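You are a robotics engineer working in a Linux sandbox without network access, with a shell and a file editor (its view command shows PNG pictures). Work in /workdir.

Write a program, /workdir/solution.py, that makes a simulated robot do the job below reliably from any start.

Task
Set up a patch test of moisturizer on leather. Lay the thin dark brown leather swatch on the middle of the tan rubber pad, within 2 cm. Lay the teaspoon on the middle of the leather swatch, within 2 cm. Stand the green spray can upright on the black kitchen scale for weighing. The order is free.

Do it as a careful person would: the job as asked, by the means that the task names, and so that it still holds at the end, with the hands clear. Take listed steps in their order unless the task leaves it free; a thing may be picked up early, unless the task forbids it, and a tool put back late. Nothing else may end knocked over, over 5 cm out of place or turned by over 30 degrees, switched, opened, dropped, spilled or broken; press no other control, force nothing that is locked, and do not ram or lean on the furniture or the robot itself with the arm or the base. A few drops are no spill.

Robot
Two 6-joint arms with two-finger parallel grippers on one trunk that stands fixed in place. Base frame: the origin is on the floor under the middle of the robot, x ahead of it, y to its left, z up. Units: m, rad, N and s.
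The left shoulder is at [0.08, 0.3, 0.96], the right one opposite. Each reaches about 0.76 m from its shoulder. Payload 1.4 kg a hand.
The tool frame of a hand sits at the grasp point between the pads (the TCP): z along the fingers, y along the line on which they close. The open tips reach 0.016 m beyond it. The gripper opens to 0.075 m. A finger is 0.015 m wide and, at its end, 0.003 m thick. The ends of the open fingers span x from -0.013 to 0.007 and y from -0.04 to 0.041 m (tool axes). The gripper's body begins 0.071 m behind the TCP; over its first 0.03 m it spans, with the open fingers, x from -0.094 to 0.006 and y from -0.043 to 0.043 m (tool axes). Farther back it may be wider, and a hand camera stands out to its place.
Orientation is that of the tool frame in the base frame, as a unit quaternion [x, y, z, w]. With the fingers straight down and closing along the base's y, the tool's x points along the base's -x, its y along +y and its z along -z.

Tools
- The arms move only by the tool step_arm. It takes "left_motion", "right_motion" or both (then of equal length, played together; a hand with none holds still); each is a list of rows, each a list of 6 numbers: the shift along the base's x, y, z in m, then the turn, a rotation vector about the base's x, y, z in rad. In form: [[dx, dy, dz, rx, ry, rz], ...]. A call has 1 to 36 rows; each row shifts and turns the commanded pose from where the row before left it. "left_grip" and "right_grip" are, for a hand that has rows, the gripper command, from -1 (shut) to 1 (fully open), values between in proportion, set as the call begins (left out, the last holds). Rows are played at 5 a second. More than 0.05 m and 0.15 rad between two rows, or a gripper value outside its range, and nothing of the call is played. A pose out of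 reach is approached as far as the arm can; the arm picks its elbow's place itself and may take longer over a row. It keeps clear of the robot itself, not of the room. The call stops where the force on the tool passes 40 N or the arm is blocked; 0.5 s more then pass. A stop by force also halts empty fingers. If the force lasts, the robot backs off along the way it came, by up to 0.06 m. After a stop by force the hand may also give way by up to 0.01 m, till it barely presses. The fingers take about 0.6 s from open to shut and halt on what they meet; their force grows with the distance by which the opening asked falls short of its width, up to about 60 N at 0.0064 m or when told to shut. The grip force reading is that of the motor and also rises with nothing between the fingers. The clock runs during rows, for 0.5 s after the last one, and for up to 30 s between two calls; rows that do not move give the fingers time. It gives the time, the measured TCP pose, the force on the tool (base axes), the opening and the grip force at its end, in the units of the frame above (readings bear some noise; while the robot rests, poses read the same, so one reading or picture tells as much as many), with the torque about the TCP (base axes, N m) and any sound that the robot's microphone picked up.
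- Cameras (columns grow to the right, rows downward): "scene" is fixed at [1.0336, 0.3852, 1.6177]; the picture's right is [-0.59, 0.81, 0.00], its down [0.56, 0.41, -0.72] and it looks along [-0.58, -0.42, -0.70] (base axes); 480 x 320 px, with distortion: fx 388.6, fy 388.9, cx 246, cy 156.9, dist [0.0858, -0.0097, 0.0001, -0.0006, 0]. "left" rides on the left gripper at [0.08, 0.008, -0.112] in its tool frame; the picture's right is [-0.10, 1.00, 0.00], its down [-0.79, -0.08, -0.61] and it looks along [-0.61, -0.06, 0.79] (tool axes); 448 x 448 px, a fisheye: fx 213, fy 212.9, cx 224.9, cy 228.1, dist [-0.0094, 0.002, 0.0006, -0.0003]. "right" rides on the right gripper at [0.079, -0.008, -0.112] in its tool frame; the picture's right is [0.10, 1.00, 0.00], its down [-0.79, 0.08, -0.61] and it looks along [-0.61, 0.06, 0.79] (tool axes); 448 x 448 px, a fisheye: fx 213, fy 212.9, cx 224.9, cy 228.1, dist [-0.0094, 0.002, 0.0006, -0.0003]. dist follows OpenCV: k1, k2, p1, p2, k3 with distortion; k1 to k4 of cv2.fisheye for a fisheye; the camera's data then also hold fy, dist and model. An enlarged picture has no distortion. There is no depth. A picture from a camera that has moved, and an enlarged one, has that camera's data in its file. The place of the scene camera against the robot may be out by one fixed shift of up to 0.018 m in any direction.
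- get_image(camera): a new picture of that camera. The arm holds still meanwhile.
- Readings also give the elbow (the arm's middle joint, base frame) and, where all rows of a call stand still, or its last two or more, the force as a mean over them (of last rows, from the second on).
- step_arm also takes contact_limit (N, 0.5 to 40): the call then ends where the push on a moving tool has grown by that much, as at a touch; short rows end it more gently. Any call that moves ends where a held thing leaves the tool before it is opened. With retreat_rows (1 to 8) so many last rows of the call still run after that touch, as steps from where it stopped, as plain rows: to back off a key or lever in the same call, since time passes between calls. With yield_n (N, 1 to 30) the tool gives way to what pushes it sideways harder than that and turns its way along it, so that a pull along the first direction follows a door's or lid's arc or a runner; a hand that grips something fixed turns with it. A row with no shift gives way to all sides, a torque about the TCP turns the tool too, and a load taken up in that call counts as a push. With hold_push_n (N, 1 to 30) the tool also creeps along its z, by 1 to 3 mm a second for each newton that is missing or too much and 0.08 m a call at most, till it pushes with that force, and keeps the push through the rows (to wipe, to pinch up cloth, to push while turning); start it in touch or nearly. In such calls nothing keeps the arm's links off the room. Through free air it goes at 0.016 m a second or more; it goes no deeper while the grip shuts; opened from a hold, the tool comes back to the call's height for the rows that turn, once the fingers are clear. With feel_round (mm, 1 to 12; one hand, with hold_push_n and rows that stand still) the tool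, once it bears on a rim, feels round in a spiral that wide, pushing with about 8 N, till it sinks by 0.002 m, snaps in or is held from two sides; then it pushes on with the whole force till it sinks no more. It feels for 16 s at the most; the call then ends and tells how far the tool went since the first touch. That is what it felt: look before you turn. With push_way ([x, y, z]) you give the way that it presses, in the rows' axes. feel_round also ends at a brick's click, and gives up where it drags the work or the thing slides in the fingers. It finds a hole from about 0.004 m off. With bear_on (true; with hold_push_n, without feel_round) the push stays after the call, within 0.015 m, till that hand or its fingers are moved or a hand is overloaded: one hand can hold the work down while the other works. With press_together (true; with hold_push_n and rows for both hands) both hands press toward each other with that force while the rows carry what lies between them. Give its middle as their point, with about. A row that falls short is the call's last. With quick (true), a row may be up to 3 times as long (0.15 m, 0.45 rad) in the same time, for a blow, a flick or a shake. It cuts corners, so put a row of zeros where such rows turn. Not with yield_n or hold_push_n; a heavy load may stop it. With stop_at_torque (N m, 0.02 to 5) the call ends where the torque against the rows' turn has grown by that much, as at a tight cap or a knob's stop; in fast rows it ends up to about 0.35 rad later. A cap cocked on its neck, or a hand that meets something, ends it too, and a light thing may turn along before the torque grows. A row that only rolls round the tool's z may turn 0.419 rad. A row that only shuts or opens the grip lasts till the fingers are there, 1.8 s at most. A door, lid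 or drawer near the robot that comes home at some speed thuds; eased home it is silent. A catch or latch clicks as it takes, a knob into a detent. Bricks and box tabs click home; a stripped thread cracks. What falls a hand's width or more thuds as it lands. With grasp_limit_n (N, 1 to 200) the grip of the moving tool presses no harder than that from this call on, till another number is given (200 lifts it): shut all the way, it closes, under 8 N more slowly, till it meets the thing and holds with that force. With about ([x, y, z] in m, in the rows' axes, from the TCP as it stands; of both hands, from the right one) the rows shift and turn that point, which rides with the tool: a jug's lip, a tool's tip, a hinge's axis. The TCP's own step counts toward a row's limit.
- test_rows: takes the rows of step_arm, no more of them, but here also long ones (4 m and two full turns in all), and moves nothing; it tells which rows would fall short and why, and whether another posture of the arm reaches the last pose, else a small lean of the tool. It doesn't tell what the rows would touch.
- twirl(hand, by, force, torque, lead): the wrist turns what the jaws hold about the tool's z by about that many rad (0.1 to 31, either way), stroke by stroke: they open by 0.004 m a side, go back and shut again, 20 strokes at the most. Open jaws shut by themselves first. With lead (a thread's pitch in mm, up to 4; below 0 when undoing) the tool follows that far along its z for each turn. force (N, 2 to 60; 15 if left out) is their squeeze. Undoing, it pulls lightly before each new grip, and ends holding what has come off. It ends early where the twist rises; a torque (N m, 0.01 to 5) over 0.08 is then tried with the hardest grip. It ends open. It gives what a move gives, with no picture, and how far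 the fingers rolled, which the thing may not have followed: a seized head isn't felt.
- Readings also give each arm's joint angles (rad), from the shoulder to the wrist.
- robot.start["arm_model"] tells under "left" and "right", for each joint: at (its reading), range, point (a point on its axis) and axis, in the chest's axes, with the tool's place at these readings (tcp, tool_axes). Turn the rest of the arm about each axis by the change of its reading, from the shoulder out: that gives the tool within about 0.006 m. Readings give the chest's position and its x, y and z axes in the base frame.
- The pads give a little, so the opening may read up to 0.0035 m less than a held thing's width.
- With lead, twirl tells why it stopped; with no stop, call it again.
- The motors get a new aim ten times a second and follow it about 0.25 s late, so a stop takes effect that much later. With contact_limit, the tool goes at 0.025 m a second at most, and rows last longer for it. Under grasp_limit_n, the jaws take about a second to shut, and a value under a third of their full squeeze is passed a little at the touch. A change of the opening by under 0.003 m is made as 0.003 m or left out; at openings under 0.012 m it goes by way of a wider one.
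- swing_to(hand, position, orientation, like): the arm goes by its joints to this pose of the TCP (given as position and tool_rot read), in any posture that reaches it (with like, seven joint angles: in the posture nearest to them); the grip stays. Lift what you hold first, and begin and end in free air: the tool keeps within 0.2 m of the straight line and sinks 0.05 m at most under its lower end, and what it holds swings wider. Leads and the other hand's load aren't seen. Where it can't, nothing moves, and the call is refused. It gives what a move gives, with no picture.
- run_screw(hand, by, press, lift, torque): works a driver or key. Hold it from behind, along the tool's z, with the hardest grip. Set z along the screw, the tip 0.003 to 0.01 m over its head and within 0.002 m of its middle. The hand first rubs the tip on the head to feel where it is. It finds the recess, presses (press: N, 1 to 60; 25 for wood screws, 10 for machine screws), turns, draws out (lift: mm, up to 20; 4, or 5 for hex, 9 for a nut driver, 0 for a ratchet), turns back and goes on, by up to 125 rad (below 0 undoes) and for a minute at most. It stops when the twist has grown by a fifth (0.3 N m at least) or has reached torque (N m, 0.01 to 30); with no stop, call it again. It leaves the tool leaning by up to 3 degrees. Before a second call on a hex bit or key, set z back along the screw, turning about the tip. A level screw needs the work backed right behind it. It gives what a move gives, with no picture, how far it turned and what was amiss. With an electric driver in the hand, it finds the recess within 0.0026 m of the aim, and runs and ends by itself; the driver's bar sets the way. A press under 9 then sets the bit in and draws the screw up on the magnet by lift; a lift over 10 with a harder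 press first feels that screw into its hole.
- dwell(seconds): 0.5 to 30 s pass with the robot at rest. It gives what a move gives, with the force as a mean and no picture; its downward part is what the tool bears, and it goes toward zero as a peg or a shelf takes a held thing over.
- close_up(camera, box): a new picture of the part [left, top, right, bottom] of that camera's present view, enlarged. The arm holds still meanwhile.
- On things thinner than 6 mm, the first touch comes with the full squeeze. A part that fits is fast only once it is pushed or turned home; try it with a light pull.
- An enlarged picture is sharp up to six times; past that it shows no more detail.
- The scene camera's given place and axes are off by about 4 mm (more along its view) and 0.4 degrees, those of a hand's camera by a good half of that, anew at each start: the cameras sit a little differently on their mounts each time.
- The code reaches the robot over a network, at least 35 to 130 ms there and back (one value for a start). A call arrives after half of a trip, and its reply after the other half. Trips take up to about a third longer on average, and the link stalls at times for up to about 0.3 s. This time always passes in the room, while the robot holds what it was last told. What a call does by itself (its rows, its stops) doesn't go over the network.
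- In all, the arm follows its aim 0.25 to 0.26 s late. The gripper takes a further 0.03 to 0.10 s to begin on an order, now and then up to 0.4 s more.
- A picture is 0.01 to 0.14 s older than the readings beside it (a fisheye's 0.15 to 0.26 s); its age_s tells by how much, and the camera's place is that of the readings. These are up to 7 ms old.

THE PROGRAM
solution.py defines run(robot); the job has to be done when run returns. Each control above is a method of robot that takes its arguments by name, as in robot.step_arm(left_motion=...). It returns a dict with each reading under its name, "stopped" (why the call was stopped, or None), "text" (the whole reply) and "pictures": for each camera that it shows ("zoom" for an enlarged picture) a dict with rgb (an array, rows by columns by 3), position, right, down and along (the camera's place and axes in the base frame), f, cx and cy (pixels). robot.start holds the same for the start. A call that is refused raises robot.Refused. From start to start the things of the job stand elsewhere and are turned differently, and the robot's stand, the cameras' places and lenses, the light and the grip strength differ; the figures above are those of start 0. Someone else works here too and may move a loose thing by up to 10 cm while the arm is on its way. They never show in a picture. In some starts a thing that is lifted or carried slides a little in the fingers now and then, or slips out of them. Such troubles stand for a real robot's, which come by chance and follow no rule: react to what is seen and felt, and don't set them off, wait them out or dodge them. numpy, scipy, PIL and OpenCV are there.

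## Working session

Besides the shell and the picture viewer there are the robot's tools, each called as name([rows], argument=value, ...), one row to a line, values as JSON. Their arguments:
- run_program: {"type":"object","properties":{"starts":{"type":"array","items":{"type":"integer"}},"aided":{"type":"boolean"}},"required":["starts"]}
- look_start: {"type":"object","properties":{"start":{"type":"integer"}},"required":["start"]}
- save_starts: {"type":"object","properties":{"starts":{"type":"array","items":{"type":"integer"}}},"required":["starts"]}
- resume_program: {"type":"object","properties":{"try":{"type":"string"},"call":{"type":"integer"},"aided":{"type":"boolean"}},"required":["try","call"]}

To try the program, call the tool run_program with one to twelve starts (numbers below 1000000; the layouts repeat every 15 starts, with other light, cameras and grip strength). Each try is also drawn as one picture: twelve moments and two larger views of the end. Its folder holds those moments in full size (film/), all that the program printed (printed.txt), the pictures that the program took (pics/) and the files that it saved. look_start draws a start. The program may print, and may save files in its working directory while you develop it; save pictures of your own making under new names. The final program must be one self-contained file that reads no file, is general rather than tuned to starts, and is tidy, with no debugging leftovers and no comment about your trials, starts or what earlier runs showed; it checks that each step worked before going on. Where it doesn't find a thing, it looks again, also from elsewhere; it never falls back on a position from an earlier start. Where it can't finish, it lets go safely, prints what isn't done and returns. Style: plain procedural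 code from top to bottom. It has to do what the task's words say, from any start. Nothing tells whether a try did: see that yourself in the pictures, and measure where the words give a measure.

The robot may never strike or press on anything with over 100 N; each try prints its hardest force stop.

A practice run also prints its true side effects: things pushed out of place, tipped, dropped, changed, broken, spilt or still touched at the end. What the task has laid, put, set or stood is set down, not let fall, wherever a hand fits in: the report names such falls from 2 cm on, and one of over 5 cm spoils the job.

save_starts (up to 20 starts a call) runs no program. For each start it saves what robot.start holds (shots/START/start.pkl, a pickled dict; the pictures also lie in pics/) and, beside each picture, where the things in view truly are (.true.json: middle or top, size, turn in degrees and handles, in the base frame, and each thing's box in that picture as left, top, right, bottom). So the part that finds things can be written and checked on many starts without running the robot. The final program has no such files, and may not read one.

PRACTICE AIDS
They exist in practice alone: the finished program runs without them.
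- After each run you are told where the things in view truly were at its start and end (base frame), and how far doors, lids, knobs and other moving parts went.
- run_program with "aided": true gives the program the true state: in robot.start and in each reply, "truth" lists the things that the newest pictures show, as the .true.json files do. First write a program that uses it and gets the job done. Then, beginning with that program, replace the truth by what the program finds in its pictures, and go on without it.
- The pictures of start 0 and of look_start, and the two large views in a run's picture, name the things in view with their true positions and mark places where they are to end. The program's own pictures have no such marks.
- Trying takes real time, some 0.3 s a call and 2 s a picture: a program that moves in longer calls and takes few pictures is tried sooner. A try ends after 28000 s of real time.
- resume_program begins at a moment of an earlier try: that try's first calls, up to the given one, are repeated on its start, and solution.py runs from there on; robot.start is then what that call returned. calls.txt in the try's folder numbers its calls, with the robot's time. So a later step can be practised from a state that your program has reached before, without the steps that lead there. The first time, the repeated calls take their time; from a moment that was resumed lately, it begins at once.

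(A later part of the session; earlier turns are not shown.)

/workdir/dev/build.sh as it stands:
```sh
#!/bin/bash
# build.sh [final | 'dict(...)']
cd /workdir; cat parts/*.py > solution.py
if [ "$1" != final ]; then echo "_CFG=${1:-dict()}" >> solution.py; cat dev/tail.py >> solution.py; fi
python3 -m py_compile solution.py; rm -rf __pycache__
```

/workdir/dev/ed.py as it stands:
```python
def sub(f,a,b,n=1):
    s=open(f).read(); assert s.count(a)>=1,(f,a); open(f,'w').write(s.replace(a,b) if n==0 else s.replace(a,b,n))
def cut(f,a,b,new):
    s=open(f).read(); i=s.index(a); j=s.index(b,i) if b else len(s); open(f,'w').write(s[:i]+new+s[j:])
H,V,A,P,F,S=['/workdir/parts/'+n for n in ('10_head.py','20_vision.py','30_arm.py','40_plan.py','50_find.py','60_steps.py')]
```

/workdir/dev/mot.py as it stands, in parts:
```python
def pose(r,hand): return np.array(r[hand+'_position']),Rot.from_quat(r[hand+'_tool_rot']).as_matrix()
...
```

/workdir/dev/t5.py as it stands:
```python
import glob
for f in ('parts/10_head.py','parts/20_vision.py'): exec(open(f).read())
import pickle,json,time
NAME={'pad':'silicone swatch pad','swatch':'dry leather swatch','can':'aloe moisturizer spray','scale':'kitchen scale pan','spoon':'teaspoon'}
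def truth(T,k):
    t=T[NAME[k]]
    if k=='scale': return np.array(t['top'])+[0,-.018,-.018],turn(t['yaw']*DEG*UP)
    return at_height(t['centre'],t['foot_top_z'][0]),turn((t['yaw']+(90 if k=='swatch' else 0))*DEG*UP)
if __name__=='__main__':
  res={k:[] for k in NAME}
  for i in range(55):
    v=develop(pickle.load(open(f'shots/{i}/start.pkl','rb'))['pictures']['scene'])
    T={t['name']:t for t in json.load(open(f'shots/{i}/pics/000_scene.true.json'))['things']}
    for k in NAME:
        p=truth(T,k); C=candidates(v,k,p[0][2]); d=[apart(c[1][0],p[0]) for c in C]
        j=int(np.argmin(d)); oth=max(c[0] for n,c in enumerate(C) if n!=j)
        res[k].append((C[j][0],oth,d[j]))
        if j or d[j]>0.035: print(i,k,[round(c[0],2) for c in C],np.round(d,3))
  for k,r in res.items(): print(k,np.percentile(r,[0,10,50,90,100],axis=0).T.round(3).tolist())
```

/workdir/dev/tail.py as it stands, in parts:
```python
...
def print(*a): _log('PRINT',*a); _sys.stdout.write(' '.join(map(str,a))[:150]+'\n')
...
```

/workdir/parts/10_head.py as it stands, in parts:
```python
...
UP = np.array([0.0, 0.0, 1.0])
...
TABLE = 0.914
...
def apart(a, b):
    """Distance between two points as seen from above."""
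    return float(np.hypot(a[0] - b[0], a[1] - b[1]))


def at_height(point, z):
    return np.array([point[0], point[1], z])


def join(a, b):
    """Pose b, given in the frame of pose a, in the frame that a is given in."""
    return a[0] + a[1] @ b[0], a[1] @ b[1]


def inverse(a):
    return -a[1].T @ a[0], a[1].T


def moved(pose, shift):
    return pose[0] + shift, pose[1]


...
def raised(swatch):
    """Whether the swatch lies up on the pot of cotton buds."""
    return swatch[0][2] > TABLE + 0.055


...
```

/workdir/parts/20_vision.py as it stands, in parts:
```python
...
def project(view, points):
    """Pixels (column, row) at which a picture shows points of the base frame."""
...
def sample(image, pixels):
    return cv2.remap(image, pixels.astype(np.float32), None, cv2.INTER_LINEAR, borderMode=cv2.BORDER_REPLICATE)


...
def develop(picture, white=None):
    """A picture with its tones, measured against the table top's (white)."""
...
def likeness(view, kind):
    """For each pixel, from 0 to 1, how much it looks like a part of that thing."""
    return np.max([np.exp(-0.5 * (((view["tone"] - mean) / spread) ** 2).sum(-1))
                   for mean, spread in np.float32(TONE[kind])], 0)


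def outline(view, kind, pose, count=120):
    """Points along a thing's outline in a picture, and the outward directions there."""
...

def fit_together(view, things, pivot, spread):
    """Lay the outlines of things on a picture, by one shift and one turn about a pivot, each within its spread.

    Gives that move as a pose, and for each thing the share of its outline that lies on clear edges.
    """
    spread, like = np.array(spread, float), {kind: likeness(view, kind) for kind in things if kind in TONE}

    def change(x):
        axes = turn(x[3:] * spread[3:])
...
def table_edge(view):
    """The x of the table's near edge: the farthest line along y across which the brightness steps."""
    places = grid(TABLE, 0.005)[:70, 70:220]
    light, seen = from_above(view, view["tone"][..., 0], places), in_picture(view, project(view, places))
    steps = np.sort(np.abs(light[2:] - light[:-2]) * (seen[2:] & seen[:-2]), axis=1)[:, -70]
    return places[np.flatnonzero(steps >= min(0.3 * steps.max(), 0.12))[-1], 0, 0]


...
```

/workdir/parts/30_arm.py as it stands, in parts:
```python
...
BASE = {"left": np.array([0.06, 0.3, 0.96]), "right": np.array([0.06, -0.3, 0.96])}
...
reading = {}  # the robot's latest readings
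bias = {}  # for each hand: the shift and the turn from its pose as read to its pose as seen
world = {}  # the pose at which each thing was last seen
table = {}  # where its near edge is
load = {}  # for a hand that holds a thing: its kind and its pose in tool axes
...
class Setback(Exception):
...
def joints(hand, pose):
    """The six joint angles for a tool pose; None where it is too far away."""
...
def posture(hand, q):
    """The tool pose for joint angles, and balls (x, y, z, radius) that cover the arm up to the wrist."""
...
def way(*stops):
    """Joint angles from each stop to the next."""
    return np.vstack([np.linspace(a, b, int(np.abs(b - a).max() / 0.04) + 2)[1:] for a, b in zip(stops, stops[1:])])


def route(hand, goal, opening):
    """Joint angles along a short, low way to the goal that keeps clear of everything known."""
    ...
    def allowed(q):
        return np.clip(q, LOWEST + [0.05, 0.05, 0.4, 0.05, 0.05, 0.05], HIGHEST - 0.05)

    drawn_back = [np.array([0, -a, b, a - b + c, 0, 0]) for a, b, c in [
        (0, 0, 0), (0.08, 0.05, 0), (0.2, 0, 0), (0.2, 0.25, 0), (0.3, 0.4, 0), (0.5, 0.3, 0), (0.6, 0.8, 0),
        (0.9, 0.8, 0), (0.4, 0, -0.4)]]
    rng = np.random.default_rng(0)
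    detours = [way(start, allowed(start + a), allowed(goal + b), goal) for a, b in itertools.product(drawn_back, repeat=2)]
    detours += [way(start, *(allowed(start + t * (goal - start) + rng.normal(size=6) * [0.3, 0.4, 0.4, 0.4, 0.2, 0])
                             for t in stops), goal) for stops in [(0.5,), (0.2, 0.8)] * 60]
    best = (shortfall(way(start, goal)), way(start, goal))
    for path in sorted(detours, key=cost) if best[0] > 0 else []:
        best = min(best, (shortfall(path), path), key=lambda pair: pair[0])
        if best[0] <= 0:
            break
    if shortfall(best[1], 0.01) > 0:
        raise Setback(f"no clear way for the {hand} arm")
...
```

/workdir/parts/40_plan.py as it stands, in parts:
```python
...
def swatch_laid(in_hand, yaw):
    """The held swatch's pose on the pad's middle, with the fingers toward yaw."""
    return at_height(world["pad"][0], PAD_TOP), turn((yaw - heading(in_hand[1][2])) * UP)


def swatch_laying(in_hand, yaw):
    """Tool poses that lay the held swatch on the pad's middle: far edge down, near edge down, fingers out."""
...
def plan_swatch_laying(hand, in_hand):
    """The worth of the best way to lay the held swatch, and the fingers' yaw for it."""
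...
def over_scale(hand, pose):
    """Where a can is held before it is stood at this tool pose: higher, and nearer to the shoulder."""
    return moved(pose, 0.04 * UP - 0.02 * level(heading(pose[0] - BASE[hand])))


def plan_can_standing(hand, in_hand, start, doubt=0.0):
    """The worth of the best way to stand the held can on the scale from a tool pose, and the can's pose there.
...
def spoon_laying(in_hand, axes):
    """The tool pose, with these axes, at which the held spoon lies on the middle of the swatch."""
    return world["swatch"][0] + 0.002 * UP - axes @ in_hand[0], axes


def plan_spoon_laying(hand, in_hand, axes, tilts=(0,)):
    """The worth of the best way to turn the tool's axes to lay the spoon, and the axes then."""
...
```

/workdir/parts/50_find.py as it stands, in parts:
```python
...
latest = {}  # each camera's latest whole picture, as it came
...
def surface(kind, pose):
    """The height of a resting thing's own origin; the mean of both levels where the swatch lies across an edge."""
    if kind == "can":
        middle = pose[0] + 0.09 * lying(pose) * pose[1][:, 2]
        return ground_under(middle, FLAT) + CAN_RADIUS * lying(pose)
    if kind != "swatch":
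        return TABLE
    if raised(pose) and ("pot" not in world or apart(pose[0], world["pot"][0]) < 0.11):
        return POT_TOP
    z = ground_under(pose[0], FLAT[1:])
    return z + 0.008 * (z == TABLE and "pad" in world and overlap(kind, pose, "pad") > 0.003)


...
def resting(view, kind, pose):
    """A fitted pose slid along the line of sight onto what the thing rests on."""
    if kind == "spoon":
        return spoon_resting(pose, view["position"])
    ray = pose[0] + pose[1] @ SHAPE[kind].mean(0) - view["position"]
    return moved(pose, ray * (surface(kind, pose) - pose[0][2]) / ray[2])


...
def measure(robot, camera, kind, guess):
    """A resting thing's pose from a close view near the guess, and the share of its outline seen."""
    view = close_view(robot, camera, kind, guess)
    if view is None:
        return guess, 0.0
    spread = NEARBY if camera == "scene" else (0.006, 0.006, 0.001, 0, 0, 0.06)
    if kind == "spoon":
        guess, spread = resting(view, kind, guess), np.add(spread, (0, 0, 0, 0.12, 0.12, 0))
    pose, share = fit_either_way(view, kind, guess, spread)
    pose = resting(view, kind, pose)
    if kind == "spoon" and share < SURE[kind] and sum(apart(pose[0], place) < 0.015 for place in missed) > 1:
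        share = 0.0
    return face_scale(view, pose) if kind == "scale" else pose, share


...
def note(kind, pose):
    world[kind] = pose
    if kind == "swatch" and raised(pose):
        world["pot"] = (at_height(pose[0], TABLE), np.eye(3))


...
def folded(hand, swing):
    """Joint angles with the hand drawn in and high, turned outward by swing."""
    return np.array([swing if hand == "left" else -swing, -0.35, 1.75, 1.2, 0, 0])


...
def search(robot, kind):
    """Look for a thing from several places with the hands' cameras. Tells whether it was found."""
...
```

View /workdir/runs/026_start97/film.png

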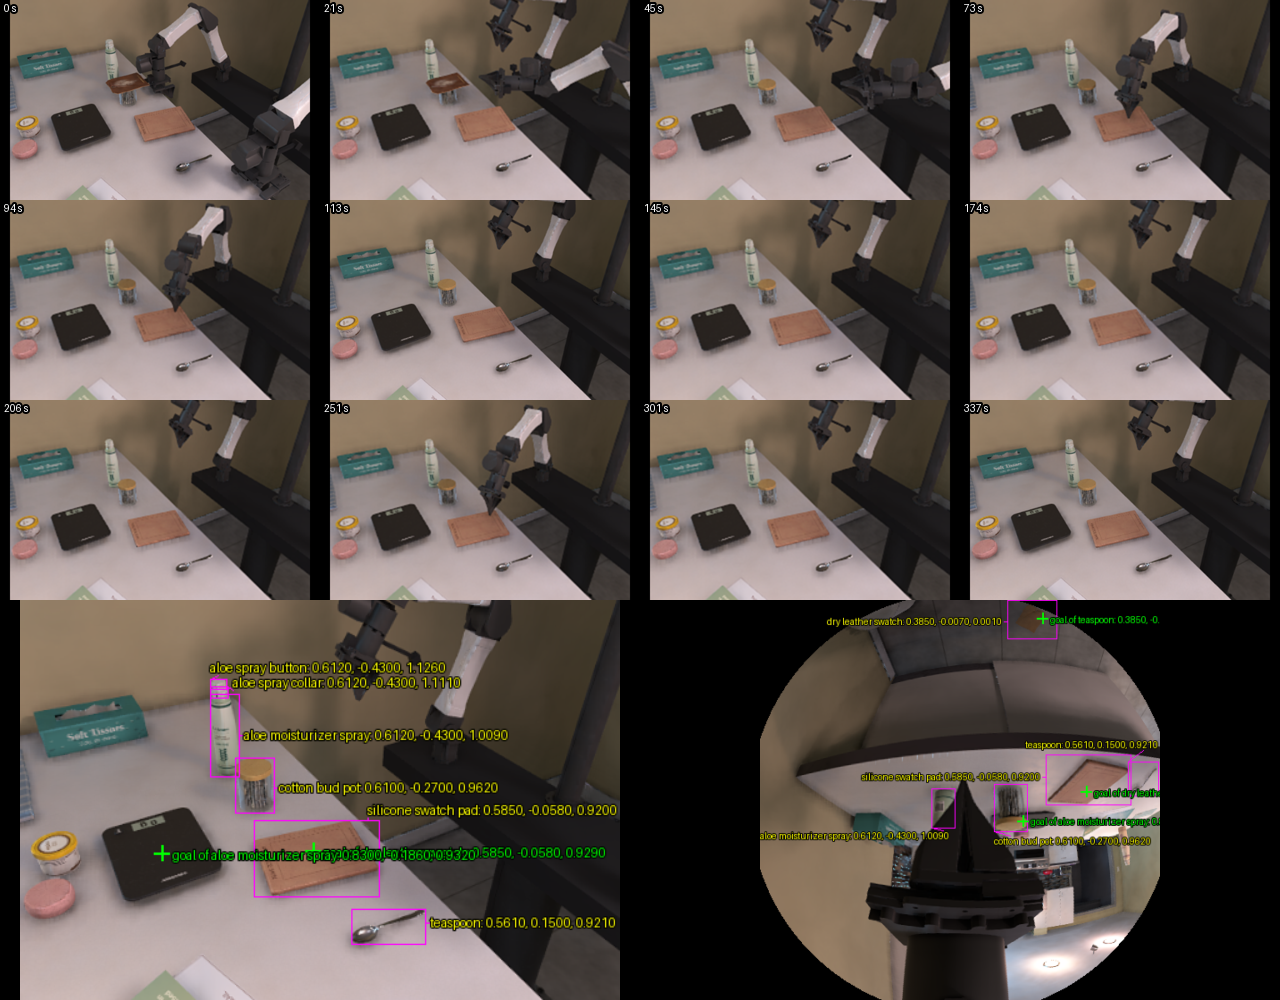

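```bash
cd /workdir && cat dev/t18.py; ls shots | wc -l; ls shots/3
```

```text
import os; os.environ['OMP_NUM_THREADS']='1'; os.environ['OPENBLAS_NUM_THREADS']='1'
import sys,glob,pickle,json
for f in sorted(glob.glob('/workdir/parts/*.py')): exec(open(f).read())
exec(open('dev/t5.py').read().split("import pickle,json,time")[1].split("if __name__")[0])
cv2.setNumThreads(1)
from multiprocessing import Pool
def one(i):
    v=develop(pickle.load(open(f'shots/{i}/start.pkl','rb'))['pictures']['scene'])
    T={t['name']:t for t in json.load(open(f'shots/{i}/pics/000_scene.true.json'))['things']}
    world.clear(); out=[]; table['edge']=table_edge(v)
    for k in NAME:
        p=truth(T,k)
        if k in sys.argv[1].split(','):
            latest['scene']=v; G=[p for s,p in candidates(v,k,TABLE+.004,table['edge'],6)] if k=='spoon' else guesses(v,k); d=[apart(g[0],p[0]) for g in G]
            if not d or d[0]>0.035: out.append((i,k,np.round(d,2).tolist()))
        note(k,p)
    return out
with Pool() as P:
    for o in P.map(one,range(55)):
        for x in o: print(*x)
55
pics
start.pkl
```

```bash
cd /workdir && cat > dev/t33.py <<'E'
# carrying routes: height above ground and least distance inside the table's edge
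import os; os.environ['OMP_NUM_THREADS']='1'; os.environ['OPENBLAS_NUM_THREADS']='1'
import sys,glob,pickle,json,time
for f in sorted(glob.glob('/workdir/parts/*.py')): exec(open(f).read())
exec(open('dev/t5.py').read().split("import pickle,json,time")[1].split("if __name__")[0])
cv2.setNumThreads(1)
from multiprocessing import Pool
def setarm(h,q):
    p=posture(h,q)[0]; reading[h+'_position']=p[0]; reading[h+'_tool_rot']=Rotation.from_matrix(p[1]).as_quat()
def one(i):
    st=pickle.load(open(f'shots/{i}/start.pkl','rb')); reading.update(st); v=develop(st['pictures']['scene']); latest['scene']=v
    bias.update({h:(np.zeros(3),np.eye(3)) for h in BASE}); load.clear()
    T={t['name']:t for t in json.load(open(f'shots/{i}/pics/000_scene.true.json'))['things']}
    world.clear(); out=[]; table['edge']=table_edge(v)
    for k in NAME: note(k,truth(T,k))
    for k in ('swatch','can','spoon'):
        for h in BASE: setarm(h,folded(h,0.5))
        t=time.time()
        try:
            hand,hold={'swatch':plan_swatch_grip,'can':plan_can_grip,'spoon':plan_spoon_grip}[k]()
            start=moved(join(world[k],hold),0.04*UP); setarm(hand,joints(hand,start)); ih=inverse(hold); load[hand]=(k,ih)
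            if k=='swatch':
                yaw=plan_swatch_laying(hand,ih)[1]; goal=moved(swatch_laying(ih,yaw)[0],0.045*UP); end=swatch_laid(ih,yaw)
            elif k=='can':
                end=plan_can_standing(hand,ih,start)[1]; goal=over_scale(hand,join(end,inverse(ih)))
            else:
                ax=plan_spoon_laying(hand,ih,start[1])[1]; goal=moved(spoon_laying(ih,ax),0.035*UP); end=join(spoon_laying(ih,ax),ih)
            path=route(hand,joints(hand,goal),0.05 if k=='can' else 0); P=np.array([join(posture(hand,q)[0],ih)[0] for q in path])
            out.append(f"{k[:3]} {hand[0]} n{len(path):3d} top {(P[:,2].max()-TABLE)*1e3:3.0f} in {(P[:,0].min()-table['edge'])*1e3:4.0f} len {np.linalg.norm(np.diff(P,axis=0),axis=1).sum():.2f} {time.time()-t:.0f}s")
            world[k]=end
        except Setback as e: out.append(f'{k} {e}')
        load.clear()
    return f"{i:2d} edge {table['edge']:.2f} | "+' | '.join(out)
with Pool() as P:
    for o in P.map(one,range(15)): print(o)
E
python3 dev/t33.py
```

```text
 0 edge 0.46 | swa l n 27 top 144 in   46 len 0.26 1s | can r n 25 top  85 in  218 len 0.28 2s | spo l n 13 top  61 in   67 len 0.19 0s
 1 edge 0.46 | swa l n 25 top 146 in   68 len 0.26 1s | can r n 22 top  58 in  230 len 0.21 2s | spo l n 21 top  70 in   73 len 0.34 0s
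 2 edge 0.31 | swa l n 22 top 181 in  134 len 0.25 1s | can r n 25 top  71 in  171 len 0.23 4s | spo l n 16 top  68 in  126 len 0.17 0s
 3 edge 0.46 | swa r n 24 top 145 in   63 len 0.27 1s | can r n 37 top  58 in  107 len 0.31 2s | spo l n 16 top  64 in   80 len 0.28 0s
 4 edge 0.30 | swa l n 25 top 165 in  128 len 0.27 1s | can r n 28 top  79 in  163 len 0.29 4s | spo l n 16 top  64 in  134 len 0.23 0s
 5 edge 0.32 | swa r n 28 top 165 in   71 len 0.27 1s | can r n 19 top  61 in  216 len 0.27 3s | spo l n 20 top  61 in   69 len 0.28 0s
 6 edge 0.31 | swa l n 23 top 165 in  118 len 0.25 1s | can r n 32 top  83 in  165 len 0.31 4s | spo l n 15 top  63 in  133 len 0.22 0s
 7 edge 0.44 | swa l n 28 top 166 in   97 len 0.27 1s | can r n 40 top 189 in  129 len 0.48 2s | spo l n 18 top  73 in   88 len 0.22 0s
 8 edge 0.47 | swa l n 26 top 146 in   67 len 0.29 1s | can r n 35 top  69 in  109 len 0.29 1s | spo l n 15 top  68 in   88 len 0.26 0s
 9 edge 0.36 | swa l n 21 top 145 in  149 len 0.31 1s | can r n 35 top  70 in  222 len 0.34 2s | spo l n 18 top  54 in   66 len 0.24 0s
10 edge 0.47 | swa l n 27 top 144 in   42 len 0.28 1s | can r n 22 top  58 in  228 len 0.19 2s | spo l n 13 top  57 in   38 len 0.14 0s
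11 edge 0.46 | swa l n 24 top 134 in   99 len 0.43 0s | can r n 37 top  58 in  110 len 0.29 2s | spo l n 13 top  68 in   71 len 0.20 0s
12 edge 0.44 | swa l n 19 top 150 in  103 len 0.31 0s | can r n 27 top  60 in  213 len 0.27 2s | spo l n 19 top  66 in  100 len 0.23 0s
13 edge 0.30 | swa l n 21 top 161 in  125 len 0.24 1s | can r n 35 top  64 in  118 len 0.28 5s | spo l n 16 top  62 in  155 len 0.23 0s
14 edge 0.32 | swa l n 25 top 141 in  133 len 0.28 1s | can r n 23 top  69 in  141 len 0.32 3s | spo l n 16 top  67 in  142 len 0.19 0s
```

```bash
cd /workdir && grep -B7 -A3 "^DROP" runs/026_start97/log.txt | cut -c1-170; echo; grep -B3 -A3 "^DROP" runs/025_start97/log.txt | cut -c1-170; for r in runs/021*; do grep "lay_swatch>travel\|stand_can>travel\|lay_spoon>travel" $r/log.txt | awk '{printf "%s:%s ", substr($3,1,8), $5} END{print ""}'; done
```

```text
c28 t30.5 take_swatch>grip l n7 d=[0 0 0] p=[546 -212 1013] z=1.0156 F=[3.12, -3.56, -0.32] gap=0.0009/59.7 
    TRUE swatch [0.611, -0.271, 1.011] -90.0 1 [1.008, 1.013]
    TRUE pot [0.61, -0.27, 0.962] -90.0 0 [0.914, 1.009]
c29 t31.9 move l n4 d=[0 0 40] p=[546 -211 1021] z=1.0236 F=[-0.3, -0.2, -2.7] gap=0.0009/59.7 
    TRUE swatch [0.61, -0.269, 1.012] -90.0 3 [1.005, 1.019]
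c30 t33.5 move l n4 d=[1 -1 32] p=[546 -212 1051] z=1.0541 F=[2.0, -1.4, -3.8] gap=0.0009/60.3 
    TRUE swatch [0.611, -0.27, 1.046] -90.0 0 [1.045, 1.048]
DROP swatch 18 24
c31 t41.7 lay_swatch>travel l n24 d=[-55 198 -38] p=[479 -5 1071] z=1.0739 F=[-0.48, -0.29, 1.32] gap=0.0/34.1 test drop heard: thud, thud
    TRUE swatch [0.385, -0.007, 0.006] -117.0 178 [0.001, 0.01]
PRINT the swatch has slipped out of the left hand

    TRUE swatch [0.61, -0.27, 1.012] -90.0 3 [1.006, 1.018]
c30 t32.5 move l n4 d=[-1 0 33] p=[544 -210 1047] z=1.0498 F=[0.7, -1.2, -1.6] gap=0.0012/59.9 
    TRUE swatch [0.609, -0.269, 1.041] -90.0 1 [1.038, 1.044]
DROP swatch 18 24
c31 t40.0 lay_swatch>travel l n24 d=[-55 197 -33] p=[477 -6 1070] z=1.0726 F=[-0.03, -0.5, 1.57] gap=0.0/45.0 test drop
    TRUE swatch [0.52, -0.071, 0.927] -76.0 0 [0.926, 0.928]
PRINT the swatch has slipped out of the left hand
lay_swat:n19 lay_swat:n2 stand_ca:n28 lay_spoo:n17 
lay_swat:n18 lay_swat:n2 stand_ca:n18 lay_spoo:n19 
lay_swat:n16 lay_swat:n2 stand_ca:n31 lay_spoo:n16 lay_spoo:n2 
lay_swat:n20 lay_swat:n3 stand_ca:n24 lay_spoo:n17 lay_spoo:n2 
lay_swat:n22 lay_swat:n3 stand_ca:n19 lay_spoo:n27 lay_spoo:n2 
lay_swat:n23 lay_swat:n2 stand_ca:n22 lay_spoo:n15 lay_spoo:n2 
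lay_swat:n23 lay_swat:n3 stand_ca:n24 stand_ca:n3 lay_spoo:n11 
lay_swat:n33 lay_swat:n3 stand_ca:n23 lay_spoo:n17 
lay_swat:n19 lay_swat:n2 stand_ca:n25 lay_spoo:n18 
lay_swat:n15 lay_swat:n2 stand_ca:n23 lay_spoo:n18 lay_spoo:n2 
lay_swat:n21 lay_swat:n3 stand_ca:n24 lay_spoo:n18 lay_spoo:n2 
lay_swat:n22 lay_swat:n3 stand_ca:n17 stand_ca:n3 lay_spoo:n14 lay_spoo:n7 
```

```bash
cd /workdir && python3 - <<'E'
exec(open('dev/ed.py').read())
sub(A,'''    detours += [way(start, *(allowed(start + t''','''    first, last = posture(hand, start)[0], posture(hand, goal)[0]
    for rise, t in itertools.product((0, 0.015, 0.03, 0.06), (0, 0.3)):
        places = [at_height(a[0] + t * (b[0] - a[0]), max(a[0][2], b[0][2]) + rise) for a, b in ((first, last), (last, first))]
        stops = [joints(hand, (place, pose[1])) for place, pose in zip(places, (first, last))]
        detours += [way(start, *map(allowed, stops), goal)] if all(q is not None for q in stops) else []
    detours += [way(start, *(allowed(start + t''')
E
python3 dev/t33.py
```

```text
 0 edge 0.46 | swa l n 25 top 150 in   70 len 0.21 1s | can r n 25 top  85 in  218 len 0.28 2s | spo l n 13 top  61 in   67 len 0.19 0s
 1 edge 0.46 | swa l n 25 top 146 in   68 len 0.26 1s | can r n 22 top  58 in  230 len 0.21 2s | spo l n 20 top  54 in   73 len 0.32 0s
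 2 edge 0.31 | swa l n 23 top 150 in  150 len 0.21 1s | can r n 25 top  71 in  171 len 0.23 4s | spo l n 17 top  54 in  132 len 0.16 0s
 3 edge 0.46 | swa r n 22 top 150 in   82 len 0.27 1s | can r n 37 top  58 in  107 len 0.31 2s | spo l n 16 top  64 in   80 len 0.28 0s
 4 edge 0.30 | swa l n 25 top 165 in  128 len 0.27 1s | can r n 28 top  79 in  163 len 0.29 4s | spo l n 16 top  64 in  134 len 0.23 0s
 5 edge 0.32 | swa r n 30 top 150 in   71 len 0.25 1s | can r n 19 top  61 in  216 len 0.27 3s | spo l n 20 top  61 in   69 len 0.28 0s
 6 edge 0.31 | swa l n 23 top 165 in  118 len 0.25 1s | can r n 32 top  83 in  165 len 0.31 4s | spo l n 15 top  63 in  133 len 0.22 0s
 7 edge 0.44 | swa l n 28 top 166 in   97 len 0.27 1s | can r n 40 top 189 in  129 len 0.48 2s | spo l n 18 top  53 in  109 len 0.22 0s
 8 edge 0.47 | swa l n 22 top 140 in   90 len 0.25 1s | can r n 35 top  69 in  109 len 0.29 1s | spo l n 15 top  68 in   88 len 0.26 0s
 9 edge 0.36 | swa l n 21 top 145 in  149 len 0.31 1s | can r n 35 top  70 in  222 len 0.34 2s | spo l n 15 top  64 in   90 len 0.22 0s
10 edge 0.47 | swa l n 25 top 142 in   65 len 0.25 1s | can r n 22 top  58 in  228 len 0.19 2s | spo l n 13 top  57 in   38 len 0.14 0s
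11 edge 0.46 | swa l n 24 top 134 in   99 len 0.43 0s | can r n 37 top  58 in  110 len 0.29 2s | spo l n 12 top  51 in   71 len 0.18 0s
12 edge 0.44 | swa l n 19 top 150 in  103 len 0.31 1s | can r n 27 top  60 in  213 len 0.27 2s | spo l n 17 top  64 in  100 len 0.21 0s
13 edge 0.30 | swa l n 21 top 161 in  125 len 0.24 1s | can r n 35 top  64 in  118 len 0.28 5s | spo l n 16 top  62 in  155 len 0.23 0s
14 edge 0.32 | swa l n 23 top 139 in  145 len 0.26 1s | can r n 23 top  69 in  141 len 0.32 3s | spo l n 16 top  53 in  151 len 0.20 0s
```

```bash
cd /workdir && cat > dev/t34.py <<'E'
# swatch interior: darker than the pad?
import sys,glob,pickle,re
for f in ('parts/10_head.py','parts/20_vision.py'): exec(open('/workdir/'+f).read())
rows=[]
for d in sorted(glob.glob('runs/02[1456]_*')):
    F=pickle.load(open(d+'/fits.pkl','rb')); tr=None; T={}
    for l in open(d+'/log.txt'):
        if 'TRUE swatch' in l: tr=np.array(eval(re.search(r'\[.*?\]',l)[0]))
        m=re.search(r'fit#(\d+)',l)
        if m: T[int(m[1])]=tr
    n=0
    for i,f in enumerate(F):
        if list(f['things'])==['swatch'] and 'measure' in f['who'] and f['shares']['swatch']>0.4 and (i%3==0):
            v=develop(f['view'],f['view']['white']); p=join(f['change'],f['things']['swatch'])
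            rim=outline(v,'swatch',p)[0]; pts=p[0]+(rim-p[0])[None]*np.array([0.7,0.8,0.9])[:,None,None]
            ins={'tone':sample(v['tone'],project(v,pts))}
            a,b=likeness(ins,'swatch').mean(),likeness(ins,'pad').mean()
            e=np.linalg.norm(p[0]-T[i]) if T[i] is not None else 0
            rows.append((e>0.06,a,b,np.median(ins['tone'][...,0]),f['shares']['swatch'],d[5:],i))
for bad in (False,True):
    R=[r for r in rows if r[0]==bad]; print('false' if bad else 'true',len(R))
    R.sort(key=lambda r:(r[1]-r[2])*(-1 if bad else 1))
    for r in R[:8]+R[len(R)//2:len(R)//2+1]+R[-2:]: print('  sw %.2f pad %.2f light %.2f share %.2f'%r[1:5],*r[5:])
E
python3 dev/t34.py
```

```text
true 177
  sw 0.25 pad 0.50 light -0.56 share 0.49 025_start93 75
  sw 0.25 pad 0.49 light -0.57 share 0.52 025_start93 105
  sw 0.25 pad 0.49 light -0.57 share 0.47 025_start93 156
  sw 0.25 pad 0.49 light -0.56 share 0.47 025_start93 90
  sw 0.26 pad 0.47 light -0.57 share 0.49 025_start93 138
  sw 0.27 pad 0.47 light -0.58 share 0.42 025_start93 21
  sw 0.27 pad 0.47 light -0.57 share 0.44 025_start93 174
  sw 0.20 pad 0.04 light -0.71 share 0.40 025_start93 18
  sw 0.69 pad 0.04 light -1.13 share 0.76 021_start75 54
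  sw 0.83 pad 0.02 light -1.06 share 0.89 021_start70 12
  sw 0.84 pad 0.02 light -1.10 share 0.90 021_start66 12
false 92
  sw 0.49 pad 0.03 light -1.19 share 0.46 026_start92 153
  sw 0.43 pad 0.02 light -1.19 share 0.44 026_start92 150
  sw 0.47 pad 0.07 light -1.22 share 0.46 025_start91 24
  sw 0.54 pad 0.16 light -1.16 share 0.47 026_start96 84
  sw 0.54 pad 0.16 light -1.03 share 0.49 025_start92 21
  sw 0.51 pad 0.19 light -1.21 share 0.55 025_start95 24
  sw 0.40 pad 0.09 light -1.26 share 0.43 025_start91 18
  sw 0.43 pad 0.21 light -1.18 share 0.43 026_start96 24
  sw 0.09 pad 0.69 light -0.52 share 0.42 026_start97 120
  sw 0.11 pad 0.91 light -0.51 share 0.64 026_start97 138
  sw 0.11 pad 0.91 light -0.51 share 0.63 026_start97 180
```

```bash
cd /workdir && python3 - <<'E'
exec(open('dev/ed.py').read())
sub(F,'''apart(pose[0], world["pot"][0]) < 0.11):''','''apart(pose[0], world["pot"][0]) < (0.035 if kind in fallen else 0.11)):''')
sub(F,'if kind == "swatch" and raised(pose):','if kind == "swatch" and raised(pose) and kind not in fallen:')
sub(F,'''    pose = resting(view, kind, pose)
    if kind == "spoon" and share''','''    if kind == "swatch" and not leathery(view, pose):
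        share = 0.0
    pose = resting(view, kind, pose)
    if kind == "spoon" and share''')
sub(V,'''def fit_together(''','''def leathery(view, pose):
    """Whether the inside of the swatch's outline at this pose looks more like the swatch than like the pad."""
    rim = outline(view, "swatch", pose)[0] - pose[0]
    inside = {"tone": sample(view["tone"], project(view, pose[0] + np.linspace(0.7 * rim, 0.9 * rim, 3)))}
    return likeness(inside, "swatch").mean() > likeness(inside, "pad").mean()


def fit_together(''')
E
dev/build.sh
```

```text
(no output)
```

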